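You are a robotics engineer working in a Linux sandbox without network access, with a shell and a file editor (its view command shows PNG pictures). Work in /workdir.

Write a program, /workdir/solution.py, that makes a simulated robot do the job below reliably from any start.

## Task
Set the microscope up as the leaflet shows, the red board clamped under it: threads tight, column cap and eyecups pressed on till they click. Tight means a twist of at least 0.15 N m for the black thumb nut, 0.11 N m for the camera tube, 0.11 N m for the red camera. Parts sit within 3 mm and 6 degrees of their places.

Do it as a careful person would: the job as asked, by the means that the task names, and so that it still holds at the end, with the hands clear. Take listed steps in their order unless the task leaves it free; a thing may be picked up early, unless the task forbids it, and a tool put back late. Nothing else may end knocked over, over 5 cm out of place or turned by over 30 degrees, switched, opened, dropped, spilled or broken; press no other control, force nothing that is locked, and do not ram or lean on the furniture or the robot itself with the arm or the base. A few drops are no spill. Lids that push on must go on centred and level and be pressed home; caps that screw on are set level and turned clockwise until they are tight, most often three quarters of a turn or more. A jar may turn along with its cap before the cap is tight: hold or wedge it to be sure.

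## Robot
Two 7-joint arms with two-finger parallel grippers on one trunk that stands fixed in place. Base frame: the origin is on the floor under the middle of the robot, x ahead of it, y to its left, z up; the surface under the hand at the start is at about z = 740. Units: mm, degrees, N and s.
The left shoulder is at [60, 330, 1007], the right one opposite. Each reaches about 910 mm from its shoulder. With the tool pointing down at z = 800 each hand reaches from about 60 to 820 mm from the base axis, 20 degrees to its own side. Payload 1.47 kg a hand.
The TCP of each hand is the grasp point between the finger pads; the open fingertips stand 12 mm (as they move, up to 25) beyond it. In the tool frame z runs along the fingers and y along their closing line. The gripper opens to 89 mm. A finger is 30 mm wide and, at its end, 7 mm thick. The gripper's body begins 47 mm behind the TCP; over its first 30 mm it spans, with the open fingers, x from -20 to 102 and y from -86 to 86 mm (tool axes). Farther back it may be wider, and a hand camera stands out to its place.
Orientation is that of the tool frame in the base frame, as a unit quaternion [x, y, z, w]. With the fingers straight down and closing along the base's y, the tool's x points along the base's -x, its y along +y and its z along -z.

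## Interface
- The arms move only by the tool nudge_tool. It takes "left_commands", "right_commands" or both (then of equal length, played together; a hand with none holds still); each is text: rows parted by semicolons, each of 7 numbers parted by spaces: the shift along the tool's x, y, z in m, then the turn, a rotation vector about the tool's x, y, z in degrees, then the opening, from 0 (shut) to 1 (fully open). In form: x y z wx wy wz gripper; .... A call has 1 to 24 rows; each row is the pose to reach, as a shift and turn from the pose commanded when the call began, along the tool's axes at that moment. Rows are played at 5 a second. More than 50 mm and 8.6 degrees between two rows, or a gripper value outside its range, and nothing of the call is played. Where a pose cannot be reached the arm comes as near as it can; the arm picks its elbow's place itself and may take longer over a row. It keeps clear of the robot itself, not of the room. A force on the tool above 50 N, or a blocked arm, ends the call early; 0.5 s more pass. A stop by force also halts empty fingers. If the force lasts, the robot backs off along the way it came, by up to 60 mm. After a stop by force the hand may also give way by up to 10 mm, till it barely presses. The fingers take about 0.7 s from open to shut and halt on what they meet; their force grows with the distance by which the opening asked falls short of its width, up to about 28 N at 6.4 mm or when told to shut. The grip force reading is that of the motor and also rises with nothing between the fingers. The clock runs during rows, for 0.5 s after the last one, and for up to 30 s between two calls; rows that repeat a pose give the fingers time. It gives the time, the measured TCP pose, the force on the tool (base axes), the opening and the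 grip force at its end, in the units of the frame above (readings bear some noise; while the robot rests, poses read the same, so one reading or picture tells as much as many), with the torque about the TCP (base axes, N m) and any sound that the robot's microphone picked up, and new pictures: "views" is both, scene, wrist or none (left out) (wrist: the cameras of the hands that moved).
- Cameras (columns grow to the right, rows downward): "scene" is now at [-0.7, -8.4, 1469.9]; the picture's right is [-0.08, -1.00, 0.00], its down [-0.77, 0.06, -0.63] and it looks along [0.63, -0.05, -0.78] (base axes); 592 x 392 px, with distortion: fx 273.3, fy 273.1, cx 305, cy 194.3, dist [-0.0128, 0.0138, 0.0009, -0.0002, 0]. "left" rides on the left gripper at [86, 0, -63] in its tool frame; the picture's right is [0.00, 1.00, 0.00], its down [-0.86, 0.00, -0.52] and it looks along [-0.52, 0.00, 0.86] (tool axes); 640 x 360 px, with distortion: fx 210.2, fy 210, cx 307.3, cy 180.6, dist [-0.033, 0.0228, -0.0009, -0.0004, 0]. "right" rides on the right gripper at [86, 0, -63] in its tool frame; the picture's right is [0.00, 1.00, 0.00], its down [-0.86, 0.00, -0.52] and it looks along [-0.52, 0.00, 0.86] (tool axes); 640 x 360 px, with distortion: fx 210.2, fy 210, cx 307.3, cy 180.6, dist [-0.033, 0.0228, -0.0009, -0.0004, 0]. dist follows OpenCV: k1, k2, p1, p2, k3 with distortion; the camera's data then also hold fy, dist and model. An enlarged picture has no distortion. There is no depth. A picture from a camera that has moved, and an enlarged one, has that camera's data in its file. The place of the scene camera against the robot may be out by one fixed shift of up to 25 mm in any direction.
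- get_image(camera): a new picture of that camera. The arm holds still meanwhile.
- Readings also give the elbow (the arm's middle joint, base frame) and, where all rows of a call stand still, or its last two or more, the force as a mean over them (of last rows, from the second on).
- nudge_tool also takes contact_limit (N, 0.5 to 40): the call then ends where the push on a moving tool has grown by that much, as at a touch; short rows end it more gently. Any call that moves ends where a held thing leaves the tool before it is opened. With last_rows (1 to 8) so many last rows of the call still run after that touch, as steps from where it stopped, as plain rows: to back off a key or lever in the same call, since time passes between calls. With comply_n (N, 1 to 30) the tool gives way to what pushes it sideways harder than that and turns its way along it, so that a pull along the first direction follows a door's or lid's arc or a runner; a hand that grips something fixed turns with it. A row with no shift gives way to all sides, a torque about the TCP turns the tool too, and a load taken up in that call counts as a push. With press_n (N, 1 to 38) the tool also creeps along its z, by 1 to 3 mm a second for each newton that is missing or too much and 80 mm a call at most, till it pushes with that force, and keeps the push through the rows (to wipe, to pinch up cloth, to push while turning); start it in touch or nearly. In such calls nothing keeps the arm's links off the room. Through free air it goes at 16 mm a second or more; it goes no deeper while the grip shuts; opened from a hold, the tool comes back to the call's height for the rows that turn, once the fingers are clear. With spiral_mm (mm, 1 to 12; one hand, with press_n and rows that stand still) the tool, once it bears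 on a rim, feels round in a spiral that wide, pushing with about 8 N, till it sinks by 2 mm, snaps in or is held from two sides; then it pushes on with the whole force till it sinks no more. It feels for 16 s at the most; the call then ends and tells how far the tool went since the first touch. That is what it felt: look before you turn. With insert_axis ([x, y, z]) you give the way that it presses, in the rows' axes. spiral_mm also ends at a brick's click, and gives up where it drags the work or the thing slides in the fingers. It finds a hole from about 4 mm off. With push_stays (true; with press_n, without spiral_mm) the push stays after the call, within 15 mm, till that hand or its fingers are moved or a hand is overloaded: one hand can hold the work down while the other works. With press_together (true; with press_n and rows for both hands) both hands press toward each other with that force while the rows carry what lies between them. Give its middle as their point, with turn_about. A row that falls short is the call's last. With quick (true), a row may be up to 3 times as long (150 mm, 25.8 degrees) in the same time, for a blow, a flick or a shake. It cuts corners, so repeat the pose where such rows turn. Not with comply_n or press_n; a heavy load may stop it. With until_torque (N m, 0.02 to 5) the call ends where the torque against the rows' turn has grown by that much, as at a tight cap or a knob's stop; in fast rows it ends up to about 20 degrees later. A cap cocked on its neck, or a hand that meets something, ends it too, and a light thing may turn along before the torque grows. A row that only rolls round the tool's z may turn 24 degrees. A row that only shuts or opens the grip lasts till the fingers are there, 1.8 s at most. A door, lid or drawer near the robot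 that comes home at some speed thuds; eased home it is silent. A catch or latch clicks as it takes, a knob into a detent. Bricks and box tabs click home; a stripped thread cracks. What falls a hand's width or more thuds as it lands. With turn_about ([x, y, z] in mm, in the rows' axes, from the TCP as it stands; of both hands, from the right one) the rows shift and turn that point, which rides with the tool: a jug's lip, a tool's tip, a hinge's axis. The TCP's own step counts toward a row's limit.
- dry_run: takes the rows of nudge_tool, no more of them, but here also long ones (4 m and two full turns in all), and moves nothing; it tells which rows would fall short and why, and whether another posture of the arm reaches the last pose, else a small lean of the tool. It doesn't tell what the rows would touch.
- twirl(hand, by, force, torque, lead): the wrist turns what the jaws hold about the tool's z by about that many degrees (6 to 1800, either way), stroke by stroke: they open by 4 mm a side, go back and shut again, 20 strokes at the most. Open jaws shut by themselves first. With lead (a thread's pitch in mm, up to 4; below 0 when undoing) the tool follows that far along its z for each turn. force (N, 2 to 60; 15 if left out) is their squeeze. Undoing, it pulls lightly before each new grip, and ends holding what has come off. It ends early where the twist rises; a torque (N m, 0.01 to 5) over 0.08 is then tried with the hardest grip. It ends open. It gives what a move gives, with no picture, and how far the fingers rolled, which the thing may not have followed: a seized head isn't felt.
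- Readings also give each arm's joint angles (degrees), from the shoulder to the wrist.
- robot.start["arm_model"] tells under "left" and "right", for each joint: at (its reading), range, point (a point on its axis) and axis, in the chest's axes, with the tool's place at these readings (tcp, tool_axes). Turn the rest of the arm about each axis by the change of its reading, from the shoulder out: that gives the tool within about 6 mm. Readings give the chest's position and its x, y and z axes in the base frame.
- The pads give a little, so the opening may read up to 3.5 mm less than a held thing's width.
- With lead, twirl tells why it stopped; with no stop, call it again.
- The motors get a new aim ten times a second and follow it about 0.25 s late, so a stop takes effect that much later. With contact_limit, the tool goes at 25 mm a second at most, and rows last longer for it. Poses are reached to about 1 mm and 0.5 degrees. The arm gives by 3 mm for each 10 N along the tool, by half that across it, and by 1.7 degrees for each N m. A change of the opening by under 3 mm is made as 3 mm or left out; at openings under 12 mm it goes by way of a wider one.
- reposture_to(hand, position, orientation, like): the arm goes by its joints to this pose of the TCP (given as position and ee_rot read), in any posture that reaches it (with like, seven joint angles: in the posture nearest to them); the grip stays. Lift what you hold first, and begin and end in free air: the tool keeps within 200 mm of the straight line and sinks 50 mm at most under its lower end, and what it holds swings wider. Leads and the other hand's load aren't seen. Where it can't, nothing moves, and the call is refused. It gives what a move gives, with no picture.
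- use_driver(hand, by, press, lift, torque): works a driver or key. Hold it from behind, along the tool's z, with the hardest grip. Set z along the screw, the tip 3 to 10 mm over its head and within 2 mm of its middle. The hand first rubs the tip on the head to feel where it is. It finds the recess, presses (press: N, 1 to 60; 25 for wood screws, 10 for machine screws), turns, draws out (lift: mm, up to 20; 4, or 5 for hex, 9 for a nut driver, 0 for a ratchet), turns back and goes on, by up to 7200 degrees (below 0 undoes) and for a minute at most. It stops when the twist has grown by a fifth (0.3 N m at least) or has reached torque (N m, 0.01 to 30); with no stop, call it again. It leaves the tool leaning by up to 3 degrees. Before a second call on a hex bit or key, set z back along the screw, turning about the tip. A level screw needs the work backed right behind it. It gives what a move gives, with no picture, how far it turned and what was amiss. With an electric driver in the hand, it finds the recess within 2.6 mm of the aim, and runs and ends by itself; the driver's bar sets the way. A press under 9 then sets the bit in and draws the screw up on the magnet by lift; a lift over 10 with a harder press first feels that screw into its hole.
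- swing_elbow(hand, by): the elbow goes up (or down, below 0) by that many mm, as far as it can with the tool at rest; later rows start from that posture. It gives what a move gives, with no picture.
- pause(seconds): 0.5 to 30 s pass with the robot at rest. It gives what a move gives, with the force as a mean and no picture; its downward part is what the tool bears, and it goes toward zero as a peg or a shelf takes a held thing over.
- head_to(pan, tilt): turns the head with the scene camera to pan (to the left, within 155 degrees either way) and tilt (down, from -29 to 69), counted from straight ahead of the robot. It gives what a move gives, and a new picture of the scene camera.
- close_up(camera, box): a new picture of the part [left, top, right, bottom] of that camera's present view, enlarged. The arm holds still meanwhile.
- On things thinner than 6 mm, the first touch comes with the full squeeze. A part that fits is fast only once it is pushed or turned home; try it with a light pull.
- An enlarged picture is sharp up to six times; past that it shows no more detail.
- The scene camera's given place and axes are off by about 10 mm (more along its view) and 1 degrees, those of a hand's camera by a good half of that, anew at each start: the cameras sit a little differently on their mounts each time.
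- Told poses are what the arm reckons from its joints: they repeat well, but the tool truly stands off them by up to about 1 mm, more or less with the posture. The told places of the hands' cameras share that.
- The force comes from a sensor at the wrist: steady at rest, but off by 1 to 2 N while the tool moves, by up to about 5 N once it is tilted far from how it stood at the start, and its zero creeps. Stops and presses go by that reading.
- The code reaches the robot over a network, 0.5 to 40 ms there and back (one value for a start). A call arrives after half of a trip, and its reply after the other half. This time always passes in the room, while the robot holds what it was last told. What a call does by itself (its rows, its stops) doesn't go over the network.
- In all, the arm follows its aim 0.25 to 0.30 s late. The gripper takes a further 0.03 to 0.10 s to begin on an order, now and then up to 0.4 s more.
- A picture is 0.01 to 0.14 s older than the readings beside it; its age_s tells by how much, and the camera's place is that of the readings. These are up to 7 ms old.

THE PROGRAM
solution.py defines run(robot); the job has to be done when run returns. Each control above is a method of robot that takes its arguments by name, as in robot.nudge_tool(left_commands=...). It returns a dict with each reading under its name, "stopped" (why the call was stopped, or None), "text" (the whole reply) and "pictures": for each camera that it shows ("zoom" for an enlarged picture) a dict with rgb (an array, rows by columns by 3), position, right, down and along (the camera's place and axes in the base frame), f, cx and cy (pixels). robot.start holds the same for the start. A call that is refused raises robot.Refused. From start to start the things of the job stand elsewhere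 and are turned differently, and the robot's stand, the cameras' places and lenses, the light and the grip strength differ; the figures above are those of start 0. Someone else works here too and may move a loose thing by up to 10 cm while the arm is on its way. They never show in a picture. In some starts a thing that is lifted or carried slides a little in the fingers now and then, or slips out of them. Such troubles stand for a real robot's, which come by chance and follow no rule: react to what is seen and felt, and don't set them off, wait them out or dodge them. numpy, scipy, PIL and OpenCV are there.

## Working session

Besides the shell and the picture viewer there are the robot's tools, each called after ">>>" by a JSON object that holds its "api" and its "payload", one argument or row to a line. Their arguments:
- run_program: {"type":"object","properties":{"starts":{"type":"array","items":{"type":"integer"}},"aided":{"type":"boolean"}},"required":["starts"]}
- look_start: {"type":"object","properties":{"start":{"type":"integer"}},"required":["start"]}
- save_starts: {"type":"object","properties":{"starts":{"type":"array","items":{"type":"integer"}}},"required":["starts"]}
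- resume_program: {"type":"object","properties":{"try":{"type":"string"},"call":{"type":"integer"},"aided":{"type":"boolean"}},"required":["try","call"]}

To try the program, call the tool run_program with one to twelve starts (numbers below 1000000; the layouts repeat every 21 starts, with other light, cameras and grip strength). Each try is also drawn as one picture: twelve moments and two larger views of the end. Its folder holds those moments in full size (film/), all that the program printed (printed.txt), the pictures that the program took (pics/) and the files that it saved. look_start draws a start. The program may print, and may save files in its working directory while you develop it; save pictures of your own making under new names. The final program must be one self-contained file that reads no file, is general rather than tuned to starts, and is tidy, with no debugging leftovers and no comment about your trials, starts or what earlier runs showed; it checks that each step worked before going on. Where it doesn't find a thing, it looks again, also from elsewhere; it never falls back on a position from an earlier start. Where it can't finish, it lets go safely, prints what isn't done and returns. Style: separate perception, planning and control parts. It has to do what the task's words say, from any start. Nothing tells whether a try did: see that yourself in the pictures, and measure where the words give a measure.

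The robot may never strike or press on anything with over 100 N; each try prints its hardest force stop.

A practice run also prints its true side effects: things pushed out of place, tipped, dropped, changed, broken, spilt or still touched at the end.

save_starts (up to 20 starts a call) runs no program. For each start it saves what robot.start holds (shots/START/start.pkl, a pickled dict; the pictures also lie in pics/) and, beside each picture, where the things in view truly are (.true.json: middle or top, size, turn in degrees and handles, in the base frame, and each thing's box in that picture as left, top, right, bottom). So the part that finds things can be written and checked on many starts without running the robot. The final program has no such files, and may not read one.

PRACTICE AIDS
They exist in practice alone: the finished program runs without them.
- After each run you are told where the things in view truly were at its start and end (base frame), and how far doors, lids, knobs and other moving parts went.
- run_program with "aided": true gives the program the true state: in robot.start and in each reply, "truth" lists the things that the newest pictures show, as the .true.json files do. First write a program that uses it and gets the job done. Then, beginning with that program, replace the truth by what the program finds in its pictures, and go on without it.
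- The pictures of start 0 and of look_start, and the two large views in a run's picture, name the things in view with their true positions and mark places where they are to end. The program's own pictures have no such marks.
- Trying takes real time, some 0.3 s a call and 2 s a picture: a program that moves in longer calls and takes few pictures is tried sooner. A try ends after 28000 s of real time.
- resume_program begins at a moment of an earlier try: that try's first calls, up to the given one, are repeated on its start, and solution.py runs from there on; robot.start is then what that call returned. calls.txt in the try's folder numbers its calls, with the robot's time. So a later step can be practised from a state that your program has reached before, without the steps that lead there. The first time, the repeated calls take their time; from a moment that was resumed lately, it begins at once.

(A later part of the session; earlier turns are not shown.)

```bash
cd /workdir/dev; cat ../src/60_control.py
```

```text
# =====================================================================================
# Control: one hand, with its camera and its senses
# =====================================================================================

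class Trouble(Exception):
    """Something went otherwise than planned."""


class NoLeg(Trouble):
    """No way is known to move a thing on."""


class Slip(Trouble):
    """The fingers have lost what they held."""


def surroundings(body, margin):
    """Points round the body, as far as the margin from it."""
    points = carry(body.frame, body.shape.hull)
    return np.vstack([points + margin * side * axis for side in SIDES for axis in (X, Y, Z)])


def square(frame, reach):
    return carry(frame, [(x * reach, y * reach, 0) for x, y in CORNERS])


class Hand:
    """The aim is where the tool would be without a load; the rows of a call count from there."""

    MOST_ROWS, SWING, GIVE = 24, 7.0, np.array([0.15, 0.15, 0.3])

    def __init__(self, robot, limb):
        self.robot, self.limb, self.name = robot, limb, limb.name
        self.read(robot.start)
        self.camera = Camera(robot.start['pictures'][self.name], self.frame)
        self.aim, self.opening, self.clicked = self.frame, WIDEST, False
        self.load = self.held = None

    def read(self, reply):
        def reading(name):
            return np.array(reply[f'{self.name}_{name}'], float)
        self.frame = pose(reading('position'), Rotation.from_quat(reading('ee_rot')).as_matrix())
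        self.force, self.torque, self.width = reading('wrist_force'), reading('ft_torque'), float(reading('grip_width'))
        self.elbow, self.stopped, self.text = reading('elbow'), reply['stopped'], reply['text']

    def nudge(self, frames, **options):
        twists = [twist_of(inverse(self.aim) @ frame) / (1000, 1000, 1000, 1, 1, 1) for frame in frames]
        rows = ';'.join(' '.join(f'{value:.5f}' for value in (*twist, self.opening / WIDEST)) for twist in twists)
        try:
            self.read(self.robot.nudge_tool(**{f'{self.name}_commands': rows}, **options))
        except self.robot.Refused as refusal:
            raise Trouble(f'a move was refused: {refusal}') from None
        heard = self.text.partition('heard:')[2].partition('\n')[0]
        self.clicked |= 'snap' in heard or 'click' in heard
        if self.load:
            self.load.frame = self.frame @ self.held
            if self.width < 1.5 or 'left the tool' in self.text:
                self.aim, self.load = self.frame, None
                raise Slip('it slipped out of the fingers')

    def play(self, frames, loaded=False, **options):
        """Sends the tool through the frames; tells whether it got to the last without a stop."""
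        while len(frames):
            frames = [*self.steps(self.aim, frames[0], 48, 8.5), *frames[1:]]
            part, frames = frames[:self.MOST_ROWS], frames[self.MOST_ROWS:]
            self.nudge(part, **options)
            distance, angle = gap(part[-1], self.frame)
            if self.stopped or 'press_n' in options or distance > (15 if loaded else 2) or angle > 3:
                self.aim = self.frame
            else:
                self.aim = part[-1] if loaded else blend(part[-1], self.frame, 0.5)
            if self.stopped or distance > 15:
                return False
        return True

    @staticmethod
    def steps(start, end, stride, swing=SWING):
        distance, angle = gap(start, end)
        count = int(max(distance / stride, angle / swing)) + 1
        return [blend(start, end, (k + 1) / count) for k in range(count)]

    def glide(self, target, stride=30.0, **options):
        done = self.play(self.steps(self.aim, target, stride), **options)
        return self.glide(target, stride, **options) if 'left the tool' in self.text else done

    def travel(self, target, bodies):
        """Takes the tool, with what it holds, to the target round the bodies."""
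        balls = hand_balls(round(max(self.opening, self.width)), 12)
        if self.load:
            balls = np.vstack([balls, shape_balls(self.load.shape, self.held)])
        bodies = [body for body in bodies if body is not self.load]
        states = find_way(self.limb, self.aim, target, balls, bodies, bool(self.load))
        if states is None:
            raise Trouble('there is no free way')
        frames = self.limb.along(states, 30 if self.load else 40, self.SWING)
        for part in np.array_split(frames, 3 if angle_between(target[:3, 2], -Z) > 40 else 1):
            if not self.play(part):
                self.limb.shunned.append(target)
                raise Trouble('the arm did not get there')
            if self.elbow[2] < self.limb.shoulder[2]:
                with suppress(self.robot.Refused):
                    self.read(self.robot.swing_elbow(hand=self.name, by=80))

    def take_posture(self, frame):
        """Goes to the frame by the joints, so that the elbow ends up and out."""
        with suppress(self.robot.Refused):
            self.read(self.robot.reposture_to(
                hand=self.name, position=frame[:3, 3].tolist(), like=Joints.HOME.tolist(),
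                orientation=Rotation.from_matrix(frame[:3, :3]).as_quat().tolist()))
            self.aim = self.frame

    def set_opening(self, opening):
        self.opening, self.load = float(np.clip(opening, 0, WIDEST)), None
        self.play([self.aim], loaded=True)

    def push(self, direction, newtons, rows, **options):
        """Creeps along the direction till the tool pushes with this force."""
        self.play([self.aim] * rows, press_n=newtons, insert_axis=(direction @ self.aim[:3, :3]).tolist(), **options)

    def bend(self, free):
        """How far the arm is bent by the force that has come on top of the free one."""
        return self.aim[:3, :3] @ (self.GIVE * ((self.force - free) @ self.aim[:3, :3]))

    def bear(self, force):
        """Moves by as much as the arm has to bend for the force on the tool to become this."""
        self.play([moved(self.aim, self.bend(force))] * 3, loaded=True)

    def relax(self, free):
        """Gives way till the tool no longer pushes."""
        for _ in range(3):
            if np.linalg.norm(self.force - free) > 4:
                self.bear(free)
        self.aim = self.frame

    def moment_about(self, frame):
        """The torque (N m) on the tool about the frame's z."""
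        return (self.torque + np.cross(self.frame[:3, 3] - frame[:3, 3], self.force) / 1000) @ frame[:3, 2]

    def view(self, box):
        picture = self.robot.close_up(camera=self.name, box=[int(round(side)) for side in box])['pictures']['zoom']
        return View(picture, self.camera, self.width)

    def view_of(self, points):
        return self.view(self.camera.box_round(carry(inverse(self.frame), points)))


# =====================================================================================
# Control: moves that go by feel
# =====================================================================================

def lower(hand, target, axis, guided, beyond=3.5):
    """Lowers the tool along the axis till it bears, slowly where it may touch; gives its height over the target."""
    heights = sorted({*np.arange(guided + 3, guided - 4, -1.2), *np.linspace(guided - 4, 3, 8 * (guided > 12)),
                      *np.arange(min(3, guided - 4), -beyond, -1.0)}, reverse=True)
    if hand.glide(moved(target, axis * (guided + 5)), stride=5, contact_limit=8):
        hand.play([moved(target, axis * height) for height in heights], contact_limit=5)
    return (hand.frame - target)[:3, 3] @ axis


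def insert(hand, target, axis, step, free):
    """Takes the held thing down its guide, feeling round where it sticks; tells whether it got as far as it can go."""
    def astray():
        return gap(level_with(hand.frame, pose(target[:3, 3]) @ aligned(pose(), axis)), target)[0] > 4.5

    enough = 3.5 if not (step.twist or step.press) else min(step.guided + 2, 9.5)
    left = lower(hand, target, axis, step.guided, 3.5 if step.drop else 5)
    for _ in range(4 * (step.guided > 3)):
        if not enough - 1 < left < step.guided + 3.5 or astray():
            break
        bend = hand.bend(free)
        hand.glide(moved(hand.aim, bend - axis * (bend @ axis)))
        hand.push(-axis, 10, 3, spiral_mm=4)
        hand.relax(free)
        before, left = left, (hand.frame - target)[:3, 3] @ axis
        if left > before - 1.5:
            break
    return left < enough and not astray()


def press(hand, target, axis, line):
    """Sets the fingertips down along the axis and presses against the line, harder and harder, till something clicks."""
    free = hand.force
    lower(hand, target, axis, 9)
    for newtons in (10, 15, 20, 24, 28, 32, 35, 38, 40, 41, 42, 42):
        if not hand.clicked and gap(hand.frame, target)[0] < 11:
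            hand.bear(free + newtons * line)
    hand.relax(free)
    hand.glide(moved(target, 30 * axis), stride=10)


class Screwing:
    """Runs a held thing down its thread stroke by stroke, and tightens it in small turns."""

    NUDGE, SLACK, DRAG = 3.0, 0.06, 0.12
    SNUG, RISE = 0.04, 0.004

    def __init__(self, hand, step, visit, free):
        self.hand, self.step, self.visit, self.free = hand, step, visit, free
        self.thing, self.tool, self.width = hand.load, inverse(hand.held), hand.width
        self.start, self.angle = hand.aim @ hand.held, 0.0
        self.idles, self.twists = [], [0.0] * 3

    def turn_to(self, angle, pace=8.2, **options):
        angles = np.linspace(self.angle, angle, int(abs(angle - self.angle) / pace) + 2)[1:]
        done = self.hand.play([self.start @ turn(Z, -each) @ self.tool for each in angles], loaded=True, **options)
        self.angle = angle if done else -twist_of(inverse(self.start) @ self.hand.aim @ inverse(self.tool))[5]
        return done

    def centre(self):
        """Shifts the axis to where the fingers feel it."""
        across = self.hand.bend(self.free) @ self.start[:3, :3] * (1, 1, 0)
        self.start = self.start @ pose(0.7 * across.clip(-1, 1))

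    def engage(self):
        """Makes the first stroke slowly and under a light push, so that the thread takes."""
        hand, axis = self.hand, self.visit.frame[:3, 2]
        for _ in range(3):
            if abs((hand.force - self.free) @ axis - 3.5) > 1.5:
                hand.bear(self.free + 4 * axis)
        self.start = hand.aim @ hand.held
        self.turn_to(STROKE, 4, until_torque=0.15)

    def regrip(self):
        """Goes back for another stroke, noting what the sensor reads with open fingers at both its ends."""
        hand = self.hand
        hand.set_opening(self.visit.opening)
        if self.angle < STROKE - 20:
            self.turn_to(STROKE)
        at_end, height = hand.moment_about(self.start), carry(inverse(self.visit.frame), self.start[:3, 3])[2]
        self.start = self.start @ shift(z=-self.step.lead * STROKE / 360 * (height > -1.5))
        self.turn_to(0)
        self.idles.append((hand.moment_about(self.start), at_end))
        self.free = hand.force
        hand.set_opening(0)
        if hand.width < self.width - 4:
            raise Slip('it is no longer on its thread')
        self.centre()

    def feel(self):
        """The twist (N m) with which the thing resists, as the median of the last readings."""
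        idle = np.interp(self.angle, (0, STROKE), np.mean(self.idles[-5:], axis=0))
        self.twists.append(self.hand.moment_about(self.start) - idle)
        return np.median(self.twists[-3:])

    def run(self, enough):
        """Turns till the twist is more than enough, or stays level as the fingers slip; gives that twist."""
        strokes = int(360 / STROKE * (self.step.guided / self.step.lead + 2))
        self.engage()
        careful = 6 * (self.angle < STROKE)
        self.regrip()
        for _ in range(strokes + 400):
            if self.angle > STROKE - 1:
                if len(self.idles) > strokes:
                    break
                self.regrip()
            if careful:
                self.turn_to(min(self.angle + self.NUDGE, STROKE))
            elif not self.turn_to(STROKE, until_torque=0.1):
                careful = 6
            twist = self.feel()
            self.thing.frame = self.start @ turn(Z, -self.angle)
            if twist > enough:
                return twist
            if np.sum(np.greater(self.twists[-30:], self.DRAG)) >= 24:
                return np.median(self.twists[-15:])
            careful = 5 if twist > self.SLACK or self.twists[-1] > 1.5 * self.SLACK else max(careful - 1, 0)
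            if not careful:
                self.centre()
        return 0.0

    def tighten(self):
        return self.run(1.5 * self.step.twist) > self.step.twist

    def snug(self):
        """Turns till the thing bears, and back till it only just does; tells whether it came to bear."""
        twist = self.run(0.07)
        self.turn_to(self.angle - np.clip((twist - self.SNUG) / self.RISE, 0, 25))
        return twist > self.SNUG
```

```bash
cd /workdir/dev; cat ../src/70_job.py
```

```text
# =====================================================================================
# Control: the job
# =====================================================================================

SURVEY_BOX, FINGER_BOXES = (125, 0, 489, 205), ((70, 195, 300, 324), (315, 195, 545, 324))


class Job:
    def __init__(self, robot):
        arms, chest = robot.start['arm_model'], robot.start['chest position']
        limbs = [Limb(name, Joints(arms[name], chest)) for name in ('left', 'right')]
        self.hands, self.scene = {limb.name: Hand(robot, limb) for limb in limbs}, Scene()
        self.planner = Planner(limbs, self.scene)
        self.leg, self.surveys, self.doubts = None, 0, {}

    # ----- looking

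    def go_home(self, hand):
        """Brings an empty hand home: round the things if it can, else upward and then by its joints."""
        if gap(hand.frame, hand.limb.home)[0] > 20:
            for _ in range(4):
                with suppress(Trouble):
                    hand.travel(hand.limb.home, self.scene.things)
                    break
                hand.glide(moved(hand.aim, 40 * Z), stride=10, contact_limit=15)
            hand.take_posture(hand.limb.home)

    def survey_views(self, boxes=()):
        """Pictures of the whole table, each time from other places, and of the boxes in each hand's first view."""
        views, extras = [], []
        for hand in self.hands.values():
            hand.opening = WIDEST
            for index, frame in enumerate(self.planner.survey_frames(hand.limb, self.surveys)):
                with suppress(Trouble):
                    hand.travel(frame, self.scene.things)
                extras += [hand.view(box) for box in boxes if index == 0]
                views.append(hand.view(SURVEY_BOX))
            self.go_home(hand)
        self.surveys += 1
        return views, extras

    def wanted(self):
        return [KINDS[step.kind] for step in self.planner.open_steps()]

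    def first_survey(self):
        for hand in self.hands.values():
            self.go_home(hand)
        views = []
        for _ in SURVEY_PATTERNS:
            more, finger_views = self.survey_views(() if self.scene.placed else FINGER_BOXES)
            views += more
            if not self.scene.placed:
                self.scene.find_fixtures(views, finger_views)
            if self.scene.placed and (self.scene.find_loose(self.wanted(), views) or self.surveys > 1):
                return
        raise Trouble('the base is not found')

    def look_at(self, thing, limbs, shunned=None):
        """A close view of the thing from a place of its own, as a list that is empty if there is no such place."""
        limb, frame = self.planner.viewpoint(thing, limbs, shunned)
        if limb is None:
            return []
        hand = self.hands[limb.name]
        hand.opening = WIDEST
        hand.travel(frame, self.scene.things)
        return [hand.view_of(surroundings(thing, 15))]

    def inspect(self, step):
        """Looks closely at the things for a step that have been seen only from afar."""
        for thing in set(self.planner.things_for(step)) - self.scene.sighted:
            views = self.look_at(thing, self.planner.limbs)
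            if views and not self.scene.refit(thing, views):
                self.scene.things.remove(thing)
            for hand in self.hands.values():
                self.go_home(hand)

    def locate(self, hand, view, mouth, parent):
        """Fits the microscope, and the parent on it, to a close view and to a wide one round the mouth of a seat."""
        views = [view, hand.view_of(square(mouth, 130))]
        if not self.scene.refit_stand(views):
            raise Trouble('the microscope is not where it was')
        if parent != 'base':
            things = [self.scene.placed[name] for name in family(parent) if name in self.scene.placed]
            self.scene.refit_placed(things, views, (0.8, 0.3))

    def sight(self, hand, points=()):
        """Looks how the held thing sits in the fingers; gives the view, which also shows the points."""
        thing = hand.load
        view = hand.view_of(np.vstack([surroundings(thing, 6), *points]))
        thing.frame = view.tool @ hand.held
        if not self.scene.refit_held(thing, view) and thing.kind.soft:
            raise Slip('it is not in the fingers')
        hand.held = inverse(view.tool) @ thing.frame
        return view

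    def check(self, hand, thing, step):
        """Looks, if need be from two places, whether the thing sits on its seat."""
        parent, eye, errors = self.scene.placed[step.parent], None, []
        felt = level_with(inverse(parent.frame) @ thing.frame, step.seat)
        for play in ((1.5, 0.8), (3, 2.5)):
            views = [hand.view_of(surroundings(thing, 15))] if eye is None else self.look_at(thing, [hand.limb], eye)
            for view in views:
                self.locate(hand, view, thing.frame, step.parent)
                seat, thing.frame, eye = parent.frame @ step.seat, parent.frame @ felt, view.eye
                if step.twist:
                    seat = seat @ turn(Z, heading(thing.frame[:3, 0] @ seat[:3, :3]))
                support = self.scene.refit_placed([thing], views, play)
                heed_mark(thing, self.scene.evidence(views, self.scene.others(thing)))
                distance, angle = thing.kind.apart(thing.frame, seat)
                across = thing.kind.apart(level_with(thing.frame, seat), seat)[0]
                if support > Guess.FAIR:
                    errors.append(max(distance / 5, angle / 6, across / 2.7 if step.drop else 0))
                    if np.mean(errors) < 1:
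                        return
        raise Trouble('it does not sit in its place')

    # ----- handling

    def approach(self, plan, step):
        """Brings a hand close over a thing, looking at it on the way; gives the leg that is to follow."""
        leg, last, views = None, None, []
        for _ in range(5):
            leg = leg or plan(step)
            if leg is None:
                self.clear_hands()
                self.inspect(step)
                leg = plan(step)
            if leg is None:
                self.planner.dare()
                leg = plan(step)
            if leg is None:
                raise NoLeg('it is not found, or no hand can take it')
            if last and last.limb is not leg.limb:
                self.go_home(self.hands[last.limb.name])
            hand, thing, views = self.hands[leg.limb.name], leg.thing, views[-1:] * bool(last and last.thing is leg.thing)
            hand.opening, last = WIDEST if leg.pick.station.standoff > 120 else leg.pick.opening, leg
            hand.travel(leg.pick.hover, self.scene.things)
            for back in (None, 65):
                if back:
                    hand.opening = leg.pick.opening
                    hand.glide(leg.pick.tool @ shift(z=-back))
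                views.append(hand.view_of(surroundings(thing, 6 if back else 20)))
                if not self.scene.refit(thing, views):
                    self.scene.things.remove(thing)
                    raise Trouble('it is not where it was')
                frame = thing.kind.nearest(thing.frame, leg.pick.frame)
                near = np.less(gap(frame, leg.pick.frame), (15, 30)).all()
                visit = near and self.planner.rechecked(leg, replace(leg.pick, frame=frame))
                leg = visit and replace(leg, pick=visit)
                if not leg:
                    break
            else:
                return leg
        raise Trouble('no grasp holds up to a close look')

    def grip(self, hand, leg):
        visit, thing = leg.pick, leg.thing
        hand.opening, near = visit.opening, visit.tool @ shift(z=-4)
        hand.glide(visit.tool @ shift(z=-35))
        deepest = visit.tool @ shift(z=0 if leg.grasp.firm else 1.8)
        hand.play(hand.steps(hand.aim, near, 4) + hand.steps(near, deepest, 1.2), contact_limit=6)
        if gap(hand.frame, visit.tool)[0] > 3:
            hand.limb.shunned.append(visit.tool)
            raise Trouble('the fingers met something')
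        hand.set_opening(0.76 * leg.grasp.width if thing.kind.soft else 0)
        if not thing.kind.soft and abs(hand.width - leg.grasp.width) > 5:
            hand.limb.shunned.append(visit.tool)
            raise Trouble('the fingers did not get hold of it')
        off = twist_of(inverse(hand.frame) @ visit.tool) * (1, 0, 1, 0, 1, 0)
        hand.load, hand.held = thing, frame_of(off) @ inverse(leg.grasp.tool)

    def lift(self, hand, visit):
        if not hand.glide(visit.lifted, stride=5, contact_limit=18):
            hand.glide(visit.tool, stride=5, contact_limit=18)
            hand.load = None
            raise Trouble('it does not come free')

    def release(self, hand, visit):
        hand.set_opening(visit.opening)
        hand.glide(hand.aim @ shift(z=-min(visit.station.standoff, 100)), stride=15)

    def put_down(self, hand, visit):
        thing = hand.load
        hand.travel(visit.lifted, self.scene.things)
        self.sight(hand)
        lower(hand, visit.frame @ inverse(hand.held), unit(visit.station.way_out), 8, 5)
        thing.frame = visit.rest
        self.release(hand, visit)

    def seat(self, hand, leg):
        """Brings the held thing onto its seat, as far as it goes without force; gives the force on the free tool."""
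        visit, step = leg.put, leg.put.station.step
        parent = self.scene.placed[step.parent]
        place = inverse(parent.frame) @ visit.frame
        hand.travel(visit.lifted, self.scene.things)
        for _ in range(3):
            mouth = parent.frame @ place @ shift(z=step.guided)
            self.locate(hand, self.sight(hand, square(mouth, 20)), mouth, step.parent)
            frame, grasp, free = parent.frame @ place, replace(leg.grasp, tool=inverse(hand.held)), hand.force
            slid = np.greater(gap(grasp.tool, leg.grasp.tool), (4, 5)).any()
            if slid and not self.planner.rechecked(replace(leg, grasp=grasp), replace(visit, frame=frame)):
                raise Trouble('it has slid too far in the fingers')
            target, axis = frame @ grasp.tool, frame[:3, 2]
            if insert(hand, target, axis, step, free) and hand.width > grasp.width - 5:
                return free
            hand.glide(moved(hand.aim, axis * (step.guided + 25 - (hand.aim - target)[:3, 3] @ axis)), stride=8)
        raise Trouble('it does not go in')

    def seat_of(self, step):
        return self.scene.placed[step.parent].frame @ step.seat

    def install(self, hand, leg):
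        """Seats the held thing and makes it fast; where that is in doubt, tries once more before it goes on."""
        thing, visit, step = leg.thing, leg.put, leg.put.station.step
        hand.clicked, doubt = False, None
        free = hand.force if leg.in_place else self.seat(hand, leg)
        if step.press:
            hand.push(-visit.frame[:3, 2], 8, 5)
        if step.twist:
            screwing = Screwing(hand, step, replace(visit, frame=self.seat_of(step)), free)
            if not (screwing.tighten() if step.mate in (None, *self.scene.placed) else screwing.snug()):
                doubt = 'it is not felt to be tight'
        else:
            hand.relax(free)
            if step.drop:
                hand.bear(free - 4 * visit.frame[:3, 2])
        self.release(hand, visit)
        for _ in range(2 * bool(step.press)):
            if not hand.clicked:
                self.press_home(hand, thing, step)
        if step.press and not hand.clicked:
            doubt = 'no click was heard'
        again = self.doubts.pop(step.name, None)
        if doubt:
            self.doubts[step.name] = doubt
        if doubt and step.twist and not again:
            raise Trouble(doubt)
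        if doubt or not (step.twist or step.press):
            self.check(hand, thing, step)
        seat = self.seat_of(step)
        thing.frame = level_with(thing.kind.nearest(thing.frame, seat), seat)
        self.scene.placed[step.name] = thing

    def press_home(self, hand, thing, step):
        """Presses along the thing's axis, slanting toward the microscope's middle plane so as not to twist it."""
        seat, base = self.seat_of(step), self.scene.placed['base'].frame
        thing.frame = level_with(thing.frame, seat)
        target = self.planner.pressing_frame(hand.limb, thing, step.press, hand.frame)
        if target is None:
            raise Trouble('there is no room to press it')
        hand.opening = step.press
        hand.travel(moved(target, 30 * seat[:3, 2]), self.scene.things)
        press(hand, target, seat[:3, 2], unit(seat[:3, 2] + base[:3, 1] * (inverse(base) @ seat)[1, 3] / 150))
        hand.opening = 60
        hand.glide(hand.aim @ shift(z=-30))

    def move(self, plan, step):
        """Does the leg that the plan gives, and brings the hand home."""
        self.leg = leg = self.approach(plan, step)
        hand = self.hands[leg.limb.name]
        try:
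            self.grip(hand, leg)
            if not leg.in_place:
                self.lift(hand, leg.pick)
            if leg.put.station.step:
                self.install(hand, leg)
            else:
                self.put_down(hand, leg.put)
        except Slip:
            self.lose(hand, leg)
            raise
        self.go_home(hand)

    # ----- troubles

    def lose(self, hand, leg):
        """Forgets where a thing that has slipped is, unless it can only have gone down its guide."""
        thing, step, hand.load = leg.thing, leg.put.station.step, None
        if not self.planner.is_guided(thing, step):
            self.scene.things = self.scene.others(thing)
        elif not step.twist:
            thing.frame = leg.put.rest

    def clear(self, hand):
        """Puts back what the hand holds, and brings it home."""
        for _ in range(3):
            try:
                if hand.load and not self.planner.is_guided(hand.load, self.leg.put.station.step, True):
                    self.put_down(hand, self.leg.pick)
                elif gap(hand.frame, hand.limb.home)[0] > 20:
                    hand.set_opening(hand.width + 9)
                    hand.glide(hand.aim @ shift(z=-50), stride=10, contact_limit=15)
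                return self.go_home(hand)
            except Slip:
                self.lose(hand, self.leg)
            except Trouble:
                hand.glide(moved(hand.aim, 40 * Z), stride=10, contact_limit=15)

    def clear_hands(self):
        for hand in self.hands.values():
            self.clear(hand)

    def persist(self, action, step, tries):
        """Tries an action for a step; after each trouble clears the hands and looks over the table anew."""
        for left in reversed(range(tries)):
            try:
                return action(step)
            except Trouble as trouble:
                print(f'{step.name}: {trouble}')
                self.clear_hands()
                if not left:
                    raise
                views, _ = self.survey_views()
                self.scene.refit_stand(views)
                self.scene.find_loose(self.wanted() + [KINDS[step.kind]] * isinstance(trouble, NoLeg), views)

    # ----- the steps

    def fetch_early(self, step):
        if self.planner.early_leg(step):
            self.move(self.planner.early_leg, step)

    def set_up(self, step):
        for _ in range(6):
            if step.name not in self.scene.placed:
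                self.move(self.planner.next_leg, step)
        if step.name not in self.scene.placed:
            raise Trouble('it does not get to its seat')

    def do(self, step):
        urgent = self.planner.open_steps()[1:] if step.kind == 'arm' else []
        for _ in range(2):
            urgent = [later for later in urgent if self.planner.is_urgent(later)]
            for later in urgent[::-1]:
                with suppress(Trouble):
                    self.persist(self.fetch_early, later, 3)
            urgent = [later for later in urgent if not self.scene.sighted & set(self.planner.things_for(later)[:1])]
        self.persist(self.set_up, step, 6)
        self.planner.start_afresh()
        for snug in (other for other in STEPS if other.mate == step.name):
            del self.scene.placed[snug.name]
            self.do(snug)


def run(robot):
    job = Job(robot)
    try:
        job.first_survey()
        for step in STEPS:
            job.do(step)
    except Trouble as trouble:
        print(f'Stopped: {trouble}.')
    undone = [step.name for step in job.planner.open_steps()] + [f'{name} ({doubt})' for name, doubt in job.doubts.items()]
    print('Not done: ' + '; '.join(undone) if undone else 'The microscope is set up.')
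```

```bash
cd /workdir/dev; cat ../src/50_plan.py | sed -n 1,430p
```

```text
# =====================================================================================
# Planning: the leaflet's steps, and where each thing can be held
# =====================================================================================

@dataclass(eq=False)
class Step:
    """A thing of this kind goes to a seat on an earlier one, guided over the last mm of its way down.

    It is let go the drop above its seat, or pressed by fingertips that far apart, or turned on a thread till tight.
    With a mate it is left snug till that one is tight, as the two share a load.
    """
    name: str
    kind: str
    parent: str
    seat: np.ndarray
    guided: float
    drop: float = 0.0
    press: float = 0.0
    lead: float = 0.0
    twist: float = 0.0
    mate: str = None


def pair(kind, parent, seats, guided, **more):
    return [Step(f'{side} {kind}', kind, parent.format(side), seat, guided, **more)
            for side, seat in zip(('left', 'right'), seats)]


STEPS = [
    Step('holder', 'holder', 'base', shift(z=DECK), 5),
    Step('board', 'board', 'holder', shift(z=14), 2, drop=3.2),
    *pair('clamp', 'holder', [shift(0, STUD_Y * side, 15.8) for side in SIDES], 15.5, drop=4),
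    Step('left nut', 'nut', 'holder', shift(0, STUD_Y, 23.8), 11, lead=1, twist=0.15, mate='right nut'),
    Step('right nut', 'nut', 'holder', shift(0, -STUD_Y, 23.8), 11, lead=1, twist=0.15),
    Step('sleeve', 'sleeve', 'base', shift(COLUMN_X, 0, 30), COLUMN_TOP - 30),
    Step('arm', 'arm', 'base', shift(COLUMN_X, 0, 140), COLUMN_TOP - 140),
    Step('cap', 'cap', 'base', shift(COLUMN_X, 0, COLUMN_TOP - 11), 11, press=14),
    Step('zoom', 'zoom', 'arm', shift(-COLUMN_X, 0, -18), 49),
    Step('head', 'head', 'zoom', shift(-2.6, 0, 88.5), 19),
    *pair('eyepiece', 'head', [mouth @ shift(z=-20) for mouth in MOUTHS], 20),
    *pair('eyecup', '{} eyepiece', [shift(z=42)] * 2, 6, press=25),
    Step('tube', 'tube', 'head', PORT, 7, lead=1.8, twist=0.11),
    Step('camera', 'camera', 'tube', shift(z=35), 7, lead=1.8, twist=0.11),
    *pair('lamp', 'base', [shift(0, SOCKET_Y * side, DECK) @ turn(Z, -90 * side) for side in SIDES], 16)]


def family(name):
    """The name of a step's thing, and those of all that it bears."""
    return [name, *(member for step in STEPS if step.parent == name for member in family(step.name))]


@dataclass
class Pinch:
    """Two opposite sides: the point between them, the line across, and how far past it the fingertips may go."""
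    middle: tuple
    headings: tuple
    width: float
    depths: tuple
    cost: float = 0.0
    steepest: float = 180.0
    firm: bool = True
    slants: tuple = (0,)


def makeshift(middle, headings, width, depths):
    """A pinch that is good enough only to move a thing to a better place."""
    return Pinch(middle, headings, width, depths, 5, 60, False)


def righting(middle, headings, width, depths, slants=(0,)):
    """A pinch from any side, by which a thing that has fallen over is turned up again."""
    return Pinch(middle, headings, width, depths, 4, 180, False, slants)


def by_ends(length, depths):
    return Pinch((0, 0, length / 2), (90,), length, depths, 5, 30, False, (90, -90))


ALL_ROUND = tuple(range(0, 180, 30))
PINCHES = {
    'holder': [Pinch((0, 0, 9), (0,), 52, (6.5, 3.5)),
               *(makeshift((0, STUD_Y * side, 28), ALL_ROUND, 6, (8, 4, 1)) for side in SIDES),
               righting((19, 0, 7), (0,), 14, (10, 6), (90, -90))],
    'board': [Pinch((0, 0, 1), (0,), 34, (3.2,), steepest=0), makeshift((0, 0, 1), (90,), 62, (2.7, -0.3)),
              *(makeshift((0, y, 1), (0,), 34, (3.2, -0.3)) for y in (0, 24, -24))],
    'clamp': [Pinch((0, 0, 6), (90,), 34, (4.5,), steepest=10), Pinch((0, 0, 6), (0,), 16, (4.5,), steepest=10),
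              makeshift((0, 0, 6), (90,), 34, (4.5, 3)), makeshift((0, 0, 6), (0,), 16, (4.5, 3)),
              righting((4, 0, 6), (90,), 34, (3.5,))],
    'nut': [Pinch((0, 0, 8.5), (0,), 24, (6, 4.8, 3.5)), makeshift((0, 0, 8.5), (0,), 24, (1.5,)), by_ends(13, (8, 5)),
            righting((0, 0, 2), (0,), 14.8, (1.5, -1)), righting((0, 0, 6), (0,), 24, (4.5, 3))],
    'sleeve': [Pinch((0, 0, 98), (0,), 38, (18, 12, 7)), Pinch((0, 0, 65), (0,), 38, (14, 8), 1),
               makeshift((0, 0, 100), (45,), 53, (14, 8))],
    'arm': [Pinch((-6, 0, 45), (90,), 52, (14, 9)), Pinch((0, 0, 46), (0,), 52, (12, 7)),
            makeshift((0, 0, 48), (45, 135), 73, (12,)), righting((0, 0, 14), (90,), 52, (14, 9)),
            *(righting((-41, 35 * side, 16.4), (0,), 34, (6, 3), (0, 45, 90, 135)) for side in SIDES)],
    'cap': [Pinch((0, 0, 8.5), (0,), 34, (6.5, 5, 3.5)), makeshift((0, 0, 8.5), (45,), 48, (6, 3.5)),
            makeshift((0, 0, 8.5), (0,), 34, (0.5,)), by_ends(16, (10,)),
            *(righting((0, 0, z), (0,), 34, (6, 3.5)) for z in (4, 11))],
    'zoom': [Pinch((0, 0, 98), (0, 90), 46, (10, 7, 4)), Pinch((0, 0, 72), ALL_ROUND, 56.4, (14, 8), 0.5, 42),
             Pinch((0, 0, 51.5), ALL_ROUND, 65.5, (14, 8), 5, 105, False),
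             makeshift((0, 0, 99), (45, 135), 65, (10, 6)), righting((0, 0, 26), ALL_ROUND, 54, (10,))],
    'head': [Pinch((12, 0, 42), (90,), 54, (16, 11, 7)), makeshift((17.4, 0, 65), ALL_ROUND, 20, (2,)),
             makeshift((9, 0, 50), (30, 150), 72, (8,)), righting((2.6, 0, 5), (0, 90), 34, (9, 5)),
             *(righting((-40.6, 31 * side, 71), (across,), 30, (11, 7), (slant,))
               for side in SIDES for across, slant in ((0, 30), (50, 20), (90, 0), (130, -20)))],
    'eyepiece': [Pinch((0, 0, 34), (0,), 30, (11, 8, 5)), by_ends(48, (9, 5)), righting((0, 0, 24), (0,), 30, (8, 5))],
    'eyecup': [Pinch((0, 0, 11), (0,), 35, (8, 6, 4)), makeshift((0, 0, 11), (0,), 35, (2,)), by_ends(14, (10, 6)),
               righting((0, 0, 4), (0,), 34, (6, 4))],
    'tube': [Pinch((0, 0, 21), (0,), 29, (14, 10, 6)), Pinch((0, 0, 28), (0,), 29, (8, 5), 2, firm=False),
             by_ends(41.5, (9, 5)), Pinch((0, 0, 19), (90,), 47, (9, 5), 9, 150, False, (40, -40)),
             righting((0, 0, 9), (0,), 29, (8, 5))],
    'camera': [Pinch((0, 0, 28), (0,), 46, (15, 10)), makeshift((0, 0, 30), (45,), 62, (12,))],
    'lamp': [Pinch((0, 0, 30), (0, 90), 24, (11, 8, 5)), makeshift((0, 0, 30), (45, 135), 33.5, (10, 6)),
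             makeshift((0, 0, 62), ALL_ROUND, 6.6, (12,)), makeshift((25, 0, 80), (90,), 18, (12, 8))]}
SLOPES = (8, 15, 22, 28, 35, 42, 50, 60, 75, 90, 105, 120, 133, 145, 158)
LEANS = (0, *(side * lean for lean in SLOPES for side in SIDES), 180)


@dataclass(eq=False)
class Grasp:
    """The tool's frame in the frame of the thing that it holds."""
    tool: np.ndarray
    width: float
    cost: float
    firm: bool


@lru_cache(maxsize=None)
def grasps_of(kind):
    grasps = []
    for pinch in PINCHES[kind.name]:
        flips = (0, 180)[:1 + (kind.symmetry % 2 or any(pinch.middle[:2]))]
        for across, flip, slant in product(pinch.headings, flips, pinch.slants):
            closing = pose(pinch.middle) @ turn(Z, across - 90) @ turn(X, slant) @ turn(Z, flip)
            for lean, aside, depth in product(LEANS, (0, -8, 8), pinch.depths):
                if abs(lean) <= pinch.steepest:
                    tool = closing @ turn(Y, 180 + lean) @ shift(-aside, 0, depth - fingertip(pinch.width))
                    cost = min(abs(lean) / 25, 3) + 0.12 * (pinch.depths[0] - depth) + abs(aside) * (0.04 if lean else 0.2)
                    grasps.append(Grasp(tool, pinch.width, pinch.cost + cost, pinch.firm))
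    return grasps


# =====================================================================================
# Planning: the reach of the arms and the room that they need
# =====================================================================================

DOWN = turn(Y, 180)


def beads(start, end, radius):
    """Balls (rows of centre and radius) along a line."""
    count = int(np.linalg.norm(np.subtract(end, start)) / min(radius, 18)) + 2
    return np.c_[np.linspace(start, end, count), np.full(count, radius)]


@lru_cache(maxsize=200)
def hand_balls(width, spacing=5):
    """Balls that cover the gripper, its camera and the wrist, in the tool's frame."""
    rims = Shape(finger_solids(width), spacing).edges
    rows = [rims[rims[:, 9] == 0][:, [0, 1, 2, 9]],
            beads((91, -3, -68), (91, 3, -68), 19), beads((88, 0, -80), (33, 0, -118), 12),
            beads((-42, -10, -96), (-42, 10, -96), 20), beads((0, 0, -140), (0, 0, -180), 40),
            beads((0, 0, -200), (0, 0, -245), 44)]
    rows += [beads((x, radius - 54, z), (x, 54 - radius, z), radius)
             for x, z, radius in ((12, -57, 11), (-12, -57, 11), (0, -56, 10), (0, -80, 26), (0, -112, 35))]
    knuckle = [np.interp(width, (0, 22, 44, 67, WIDEST), values) for values in ((45, 56, 65, 74, 81), (-42, -48, -55, -63, -71))]
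    tip, half = fingertip(width), width / 2
    for side in SIDES:
        rows += [beads((x, side * (half + 9), tip - 45), (x, side * 20, -76), 7) for x in (-9, 9)]
        bends = [(0, side * y, z) for y, z in ((half + 10, tip - 36), (half + 26, tip - 61), knuckle, (45, -91))]
        rows += [beads(start, end, 9) for start, end in zip(bends, bends[1:])]
    return np.vstack(rows)


@lru_cache(maxsize=None)
def outer_balls(width):
    """Those of the hand's balls that a flat surface can touch first."""
    balls = hand_balls(width)
    return balls[np.unique((balls[:, :3] @ Probe.SIGHTS.T + balls[:, 3:]).argmax(axis=0))]


def shape_balls(shape, frame):
    """Balls that cover a shape at a frame."""
    points = probe_of(shape, 200).points[:3].T
    return np.c_[carry(frame, points), np.full(len(points), shape.radius / 25)]


def spread_balls(frames, balls):
    """The balls, given in a frame, at each of the frames."""
    centres = balls[:, :3] @ frames[:, :3, :3].swapaxes(1, 2) + frames[:, None, :3, 3]
    return np.concatenate([centres, np.broadcast_to(balls[:, 3:], (*centres.shape[:2], 1))], axis=2)


def clearance(balls, bodies, enough):
    """For each set of balls, its least distance from the bodies, up to what is enough."""
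    rows = np.ascontiguousarray(balls.reshape(-1, 4).T)
    centres, radii, least = rows[:3], rows[3], np.full(rows.shape[1], float(enough))
    span = (centres - radii).min(axis=1), (centres + radii).max(axis=1)
    for body in bodies:
        centre, (low, high) = body.centre, body.shape.bounds
        if np.linalg.norm(centre - centre.clip(*span)) < body.shape.radius + enough:
            local = body.frame[:3, :3].T @ (centres - body.frame[:3, 3:])
            near = np.flatnonzero(np.maximum(low[:, None] - local, local - high[:, None]).max(axis=0) < radii + enough)
            if len(near):
                least[near] = np.minimum(least[near], body.shape.distance(local[:, near].T) - radii[near])
    return least.reshape(balls.shape[:2]).min(axis=1)


def headroom(balls):
    return (balls[..., 2] - balls[..., 3]).min(axis=-1) - TABLE


def resemble(frames, model):
    """Which of the frames are within about 20 degrees and a finger's length of the model."""
    near = np.linalg.norm((frames - model)[..., :3, 3], axis=-1) < 60
    return near & (np.sum((frames * model)[..., :3, :3], axis=(-2, -1)) > 2.87)


def excess(values, easy, limit):
    """A cost that grows from 0 at the easy value to 1 at the limit, and is infinite beyond."""
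    share = np.maximum((np.asarray(values) - easy) / (limit - easy), 0)
    return np.where(share > 1, np.inf, share ** 2)


class Joints:
    """An arm's joints as the robot tells them. They follow the tool by the least motion, and shun their ends."""

    HOME = np.array([-134.0, 67, 139, 131, -39, 105, -104])

    def __init__(self, model, chest):
        self.zero, (self.low, self.high) = np.array(model['at']), np.transpose(model['range'])
        self.points, self.axes = np.add(model['point'], chest), unit(model['axis'])
        self.tool = pose(np.add(model['tcp'], chest), np.transpose(model['tool_axes']))

    def links(self, angles):
        """The tool's frame, and a point and the direction of each axis."""
        swings = Rotation.from_rotvec(self.axes * (angles - self.zero)[:, None], degrees=True).as_matrix()
        frame, points, axes = pose(), [], []
        for point, axis, swing in zip(self.points, self.axes, swings):
            points.append(carry(frame, point))
            axes.append(frame[:3, :3] @ axis)
            frame = frame @ pose(point - swing @ point, swing)
        return frame @ self.tool, np.array(points), np.array(axes)

    def follow(self, frames):
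        """The angles and the points of the joints as the tool goes from home through the frames."""
        angles = self.HOME
        for frame in np.repeat(frames, 2, axis=0):
            tool, points, axes = self.links(angles)
            miss = np.r_[(frame - tool)[:3, 3] / 300, Rotation.from_matrix(frame[:3, :3] @ tool[:3, :3].T).as_rotvec()]
            effect = np.c_[np.cross(axes, tool[:3, 3] - points) / 300, axes].T
            ease = 0.1 * (angles.clip(self.low + 30, self.high - 30) - angles)
            wanted = np.linalg.solve(effect @ effect.T + 1e-4 * np.eye(6), np.degrees(miss) - effect @ ease)
            angles = angles + ease + effect.T @ wanted
            yield angles, points


class Limb:
    """What one arm can reach with its elbow up and out. A state is a tool's position, lean and unwound yaw."""

    UPPER, FORE, FORE_BEND, TOOL, OFFSET, SWIVEL = 297.7, 351.2, np.radians(12.7), 246.8, 76.0, np.radians(30)
    WIDE_MARGIN, NARROW_MARGIN = 20, 4
    UNSEEN_ROOM = [Body(Shape([block('grey', 900, 600, 0, 900)], 100), shift(y=950 * side)) for side in SIDES]

    def __init__(self, name, joints):
        self.name, self.joints, self.shoulder = name, joints, joints.points[0]
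        self.side, self.shunned, self.margin = np.sign(self.shoulder[1]), [], self.WIDE_MARGIN
        self.home = shift(300, 480 * self.side, 1060) @ turn(Z, 60 * self.side) @ DOWN

    def posture(self, frames):
        """The tool's root, the wrist, and the direction from there up the forearm."""
        along = frames[..., :3, 2]
        wrist = root = frames[..., :3, 3] - self.TOOL * along
        for _ in range(3):
            span = np.linalg.norm(self.shoulder - wrist, axis=-1, keepdims=True)
            back = (self.shoulder - wrist) / span
            level = unit(np.cross(back, Z))
            out = np.cos(self.SWIVEL) * np.cross(level, back) + np.sin(self.SWIVEL) * self.side * level
            cosine = (self.FORE ** 2 + span ** 2 - self.UPPER ** 2) / (2 * self.FORE * span)
            rise = np.arccos(cosine.clip(-1, 1)) + self.FORE_BEND
            forearm = np.cos(rise) * back + np.sin(rise) * out
            wrist = root + self.OFFSET * unit(forearm - along * np.sum(forearm * along, axis=-1, keepdims=True))
        return root, wrist, forearm

    def roll(self, frames):
        """The tool's yaw, and how far it has rolled from the place near the end of the last joint's range."""
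        yaw = np.degrees(np.arctan2(-frames[..., 1, 0] - frames[..., 0, 1], frames[..., 1, 1] - frames[..., 0, 0]))
        reach = frames[..., :3, 3] - self.TOOL * frames[..., :3, 2] - self.shoulder
        radial = np.degrees(np.arctan2(reach[..., 1], reach[..., 0]))
        roll = (self.side * (yaw - radial) + 45) % 360 - 45
        return radial + self.side * roll, roll

    def strain(self, frames):
        """A cost for each frame of the tool; infinite where the arm can't take it."""
        _, wrist, forearm = self.posture(frames)
        span, roll = np.linalg.norm(wrist - self.shoulder, axis=-1), self.roll(frames)[1]
        lean = np.degrees(np.arccos(-frames[..., 2, 2].clip(-1, 1)))
        straight = -np.sum(forearm * frames[..., :3, 2], axis=-1)
        return (3 * excess(span, 590, 640) + excess(-span, -330, -250) + 3 * excess(-roll, -20, 30)
                + 2 * excess(roll, 250, 300) + 2 * excess(straight, 0.8, 1.01) + 2 * excess(-straight, 0.5, 0.9)
                + 5 * excess(lean, 0, 90) + 20 * excess(lean, 42, 72) + excess(-self.side * wrist[..., 1], 0, 200)
                + sum(4 * resemble(frames, frame) for frame in self.shunned))

    def copes(self, frames, bodies):
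        """Whether the arm gets from home through the frames with its forearm clear, and with its joints by its margin
        off their ends and off a straight wrist."""
        angles, points = (np.array(track) for track in zip(*self.joints.follow(frames)))
        spare = np.minimum(angles - self.joints.low, self.joints.high - angles).min()
        forearm = np.insert(np.linspace(points[:, 4], points[:, 3], 7, axis=1), 3, 55, axis=2)
        clear = clearance(forearm, [*bodies, *self.UNSEEN_ROOM], 1).min() > 0
        return clear and min(2.5 * spare, angles[:, 5].min()) > self.margin

    def balls(self, frames, held):
        """The balls of the hand, the wrist and the forearm at each frame, with more margin far from the TCP."""
        root, wrist, forearm = self.posture(frames)
        held = np.c_[held[:, :3], held[:, 3] + np.interp(np.linalg.norm(held[:, :3], axis=1), (55, 115), (0, 4))]
        limb = [((root + wrist) / 2, 55)] + [(wrist + up * forearm, 68 + up / 14) for up in range(0, 281, 70)]
        limb = np.stack([np.c_[centres, np.full(len(frames), radius)] for centres, radius in limb], axis=1)
        return np.concatenate([spread_balls(frames, held), limb], axis=1)

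    def state(self, frame):
        along = frame[:3, 2]
        return np.r_[frame[:3, 3], unit(np.cross(-Z, along))[:2] * angle_between(-Z, along), self.roll(frame)[0]]

    @staticmethod
    def frames(states):
        lean = Rotation.from_rotvec(states[:, 3:] * (1, 1, 0), degrees=True)
        frames = np.tile(pose(), (len(states), 1, 1))
        frames[:, :3, :3] = (lean * Rotation.from_rotvec(states[:, 3:] * Z, degrees=True)).as_matrix()
        frames[:, :3, 3] = states[:, :3]
        return frames @ DOWN

    def between(self, first, second, stride, swing):
        """Frames from one state to another, at most the stride (mm) and the swing (degrees) apart."""
        change = second - first
        count = int(max(np.linalg.norm(change[:3]) / stride, (np.linalg.norm(change[3:5]) + abs(change[5])) / swing))
        return self.frames(np.linspace(first, second, count + 2))

    def along(self, states, stride, swing):
        return np.concatenate([self.between(*ends, stride, swing)[1:] for ends in zip(states, states[1:])])


def cheapest_path(costs, revise):
    """The cheapest nodes from node 0 to node 1, where revise tells what a link with a hopeful cost really costs."""
    while True:
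        best, before = np.r_[0, np.full(len(costs) - 1, np.inf)], np.zeros(len(costs), int)
        changed = np.array([0])
        while len(changed):
            offers = best[changed, None] + costs[changed]
            better = np.flatnonzero(offers.min(axis=0) < np.minimum(best, best[1]))
            before[better], best[better] = changed[offers.argmin(axis=0)[better]], offers.min(axis=0)[better]
            changed = better
        if np.isinf(best[1]):
            return None
        path = [1]
        while path[0]:
            path.insert(0, before[path[0]])
        for link in reversed(list(zip(path, path[1:]))):
            cost = revise(*sorted(link))
            if cost > costs[link] + 1e-6:
                costs[link] = costs[link[::-1]] = cost
                break
        else:
            return path


def find_way(limb, start, end, held, bodies, laden=False):
    """States from start to end that keep clear of the bodies: with a load low over the table, without one high."""
    ends = [limb.state(start), limb.state(end)]
    states = list(ends)
    for state, pull, rise in product(ends, (0, 0.3, 0.6, 1), (0, 50, 110, 190)):
        front = np.array([450, 200 * limb.side, max(state[2], 930)])
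        states.append(np.r_[state[:3] + pull * (front - state[:3]) + rise * Z, state[3:]])
        if pull == 1 or rise == 110:
            states.append(states[-1] * (1, 1, 1, 0, 0, 1))
    plain, chance = len(states), np.random.default_rng(0)
    states = np.r_[states, np.repeat(states, 5, axis=0) + chance.normal(size=(5 * plain, 6)) * (70, 90, 40, 12, 12, 30)]
    change = states[:, None] - states
    lengths = np.linalg.norm(change[..., :3], axis=2) + np.linalg.norm(change[..., 3:], axis=2) + 40
    at_ends = limb.balls(np.array([start, end]), held)
    room, lowest = clearance(at_ends, bodies, 20), min(25, headroom(at_ends).min() - 2)
    if room[1] < -3:
        return None

    def crowding(frames):
        balls = limb.balls(frames, held)
        away = np.linalg.norm(frames[:, None, :3, 3] - [start[:3, 3], end[:3, 3]], axis=2)
        least = np.minimum(10, (room - 2 + 0.08 * away).min(axis=1))
        return excess(-clearance(balls, bodies, 40), -40, -least), excess(-headroom(balls), -40 if laden else -135, -lowest)

    @lru_cache(maxsize=None)
    def revise(first, second):
        frames = limb.between(states[first], states[second], 20, 10)
        strain, roll = limb.strain(frames)[1:-1], limb.roll(frames)[1]
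        if np.isinf(strain).any() or np.abs(np.diff(roll)).max() > 90:
            return np.inf
        near, low = crowding(frames)
        sideways = np.linalg.norm(change[first, second] * (1, 1, 0, 1, 1, 1)) + 1
        return lengths[first, second] * (1 + 8 * near.mean()) + 8 * sideways * low.mean() + 2 * strain.sum()

    for count in (plain, len(states)):
        frames = limb.frames(states[:count])
        free = np.isfinite(limb.strain(frames) + sum(crowding(frames))) | (np.arange(count) < 2)
        costs = np.where(free & free[:, None], lengths[:count, :count], np.inf)
        if path := cheapest_path(costs * (1 if count == plain else 3), revise):
            return list(states[path])


# =====================================================================================
# Planning: which hand takes a thing how, and where it is put down on the way
# =====================================================================================

STROKE = 90


@dataclass(eq=False)
class Station:
    """A place of a thing: its like frames, its way out, and how far and how wide open the empty hand comes.

    Let go there, the thing comes to rest by the fall. A seat has its step, and a crowd of bodies that have yet to be
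    set up before its turn comes.
    """
    frames: list
    way_out: np.ndarray
    standoff: float = 140.0
    gaps: tuple = (7.0, 3.5)
    cost: float = 0.0
    fall: np.ndarray = field(default_factory=pose)
```

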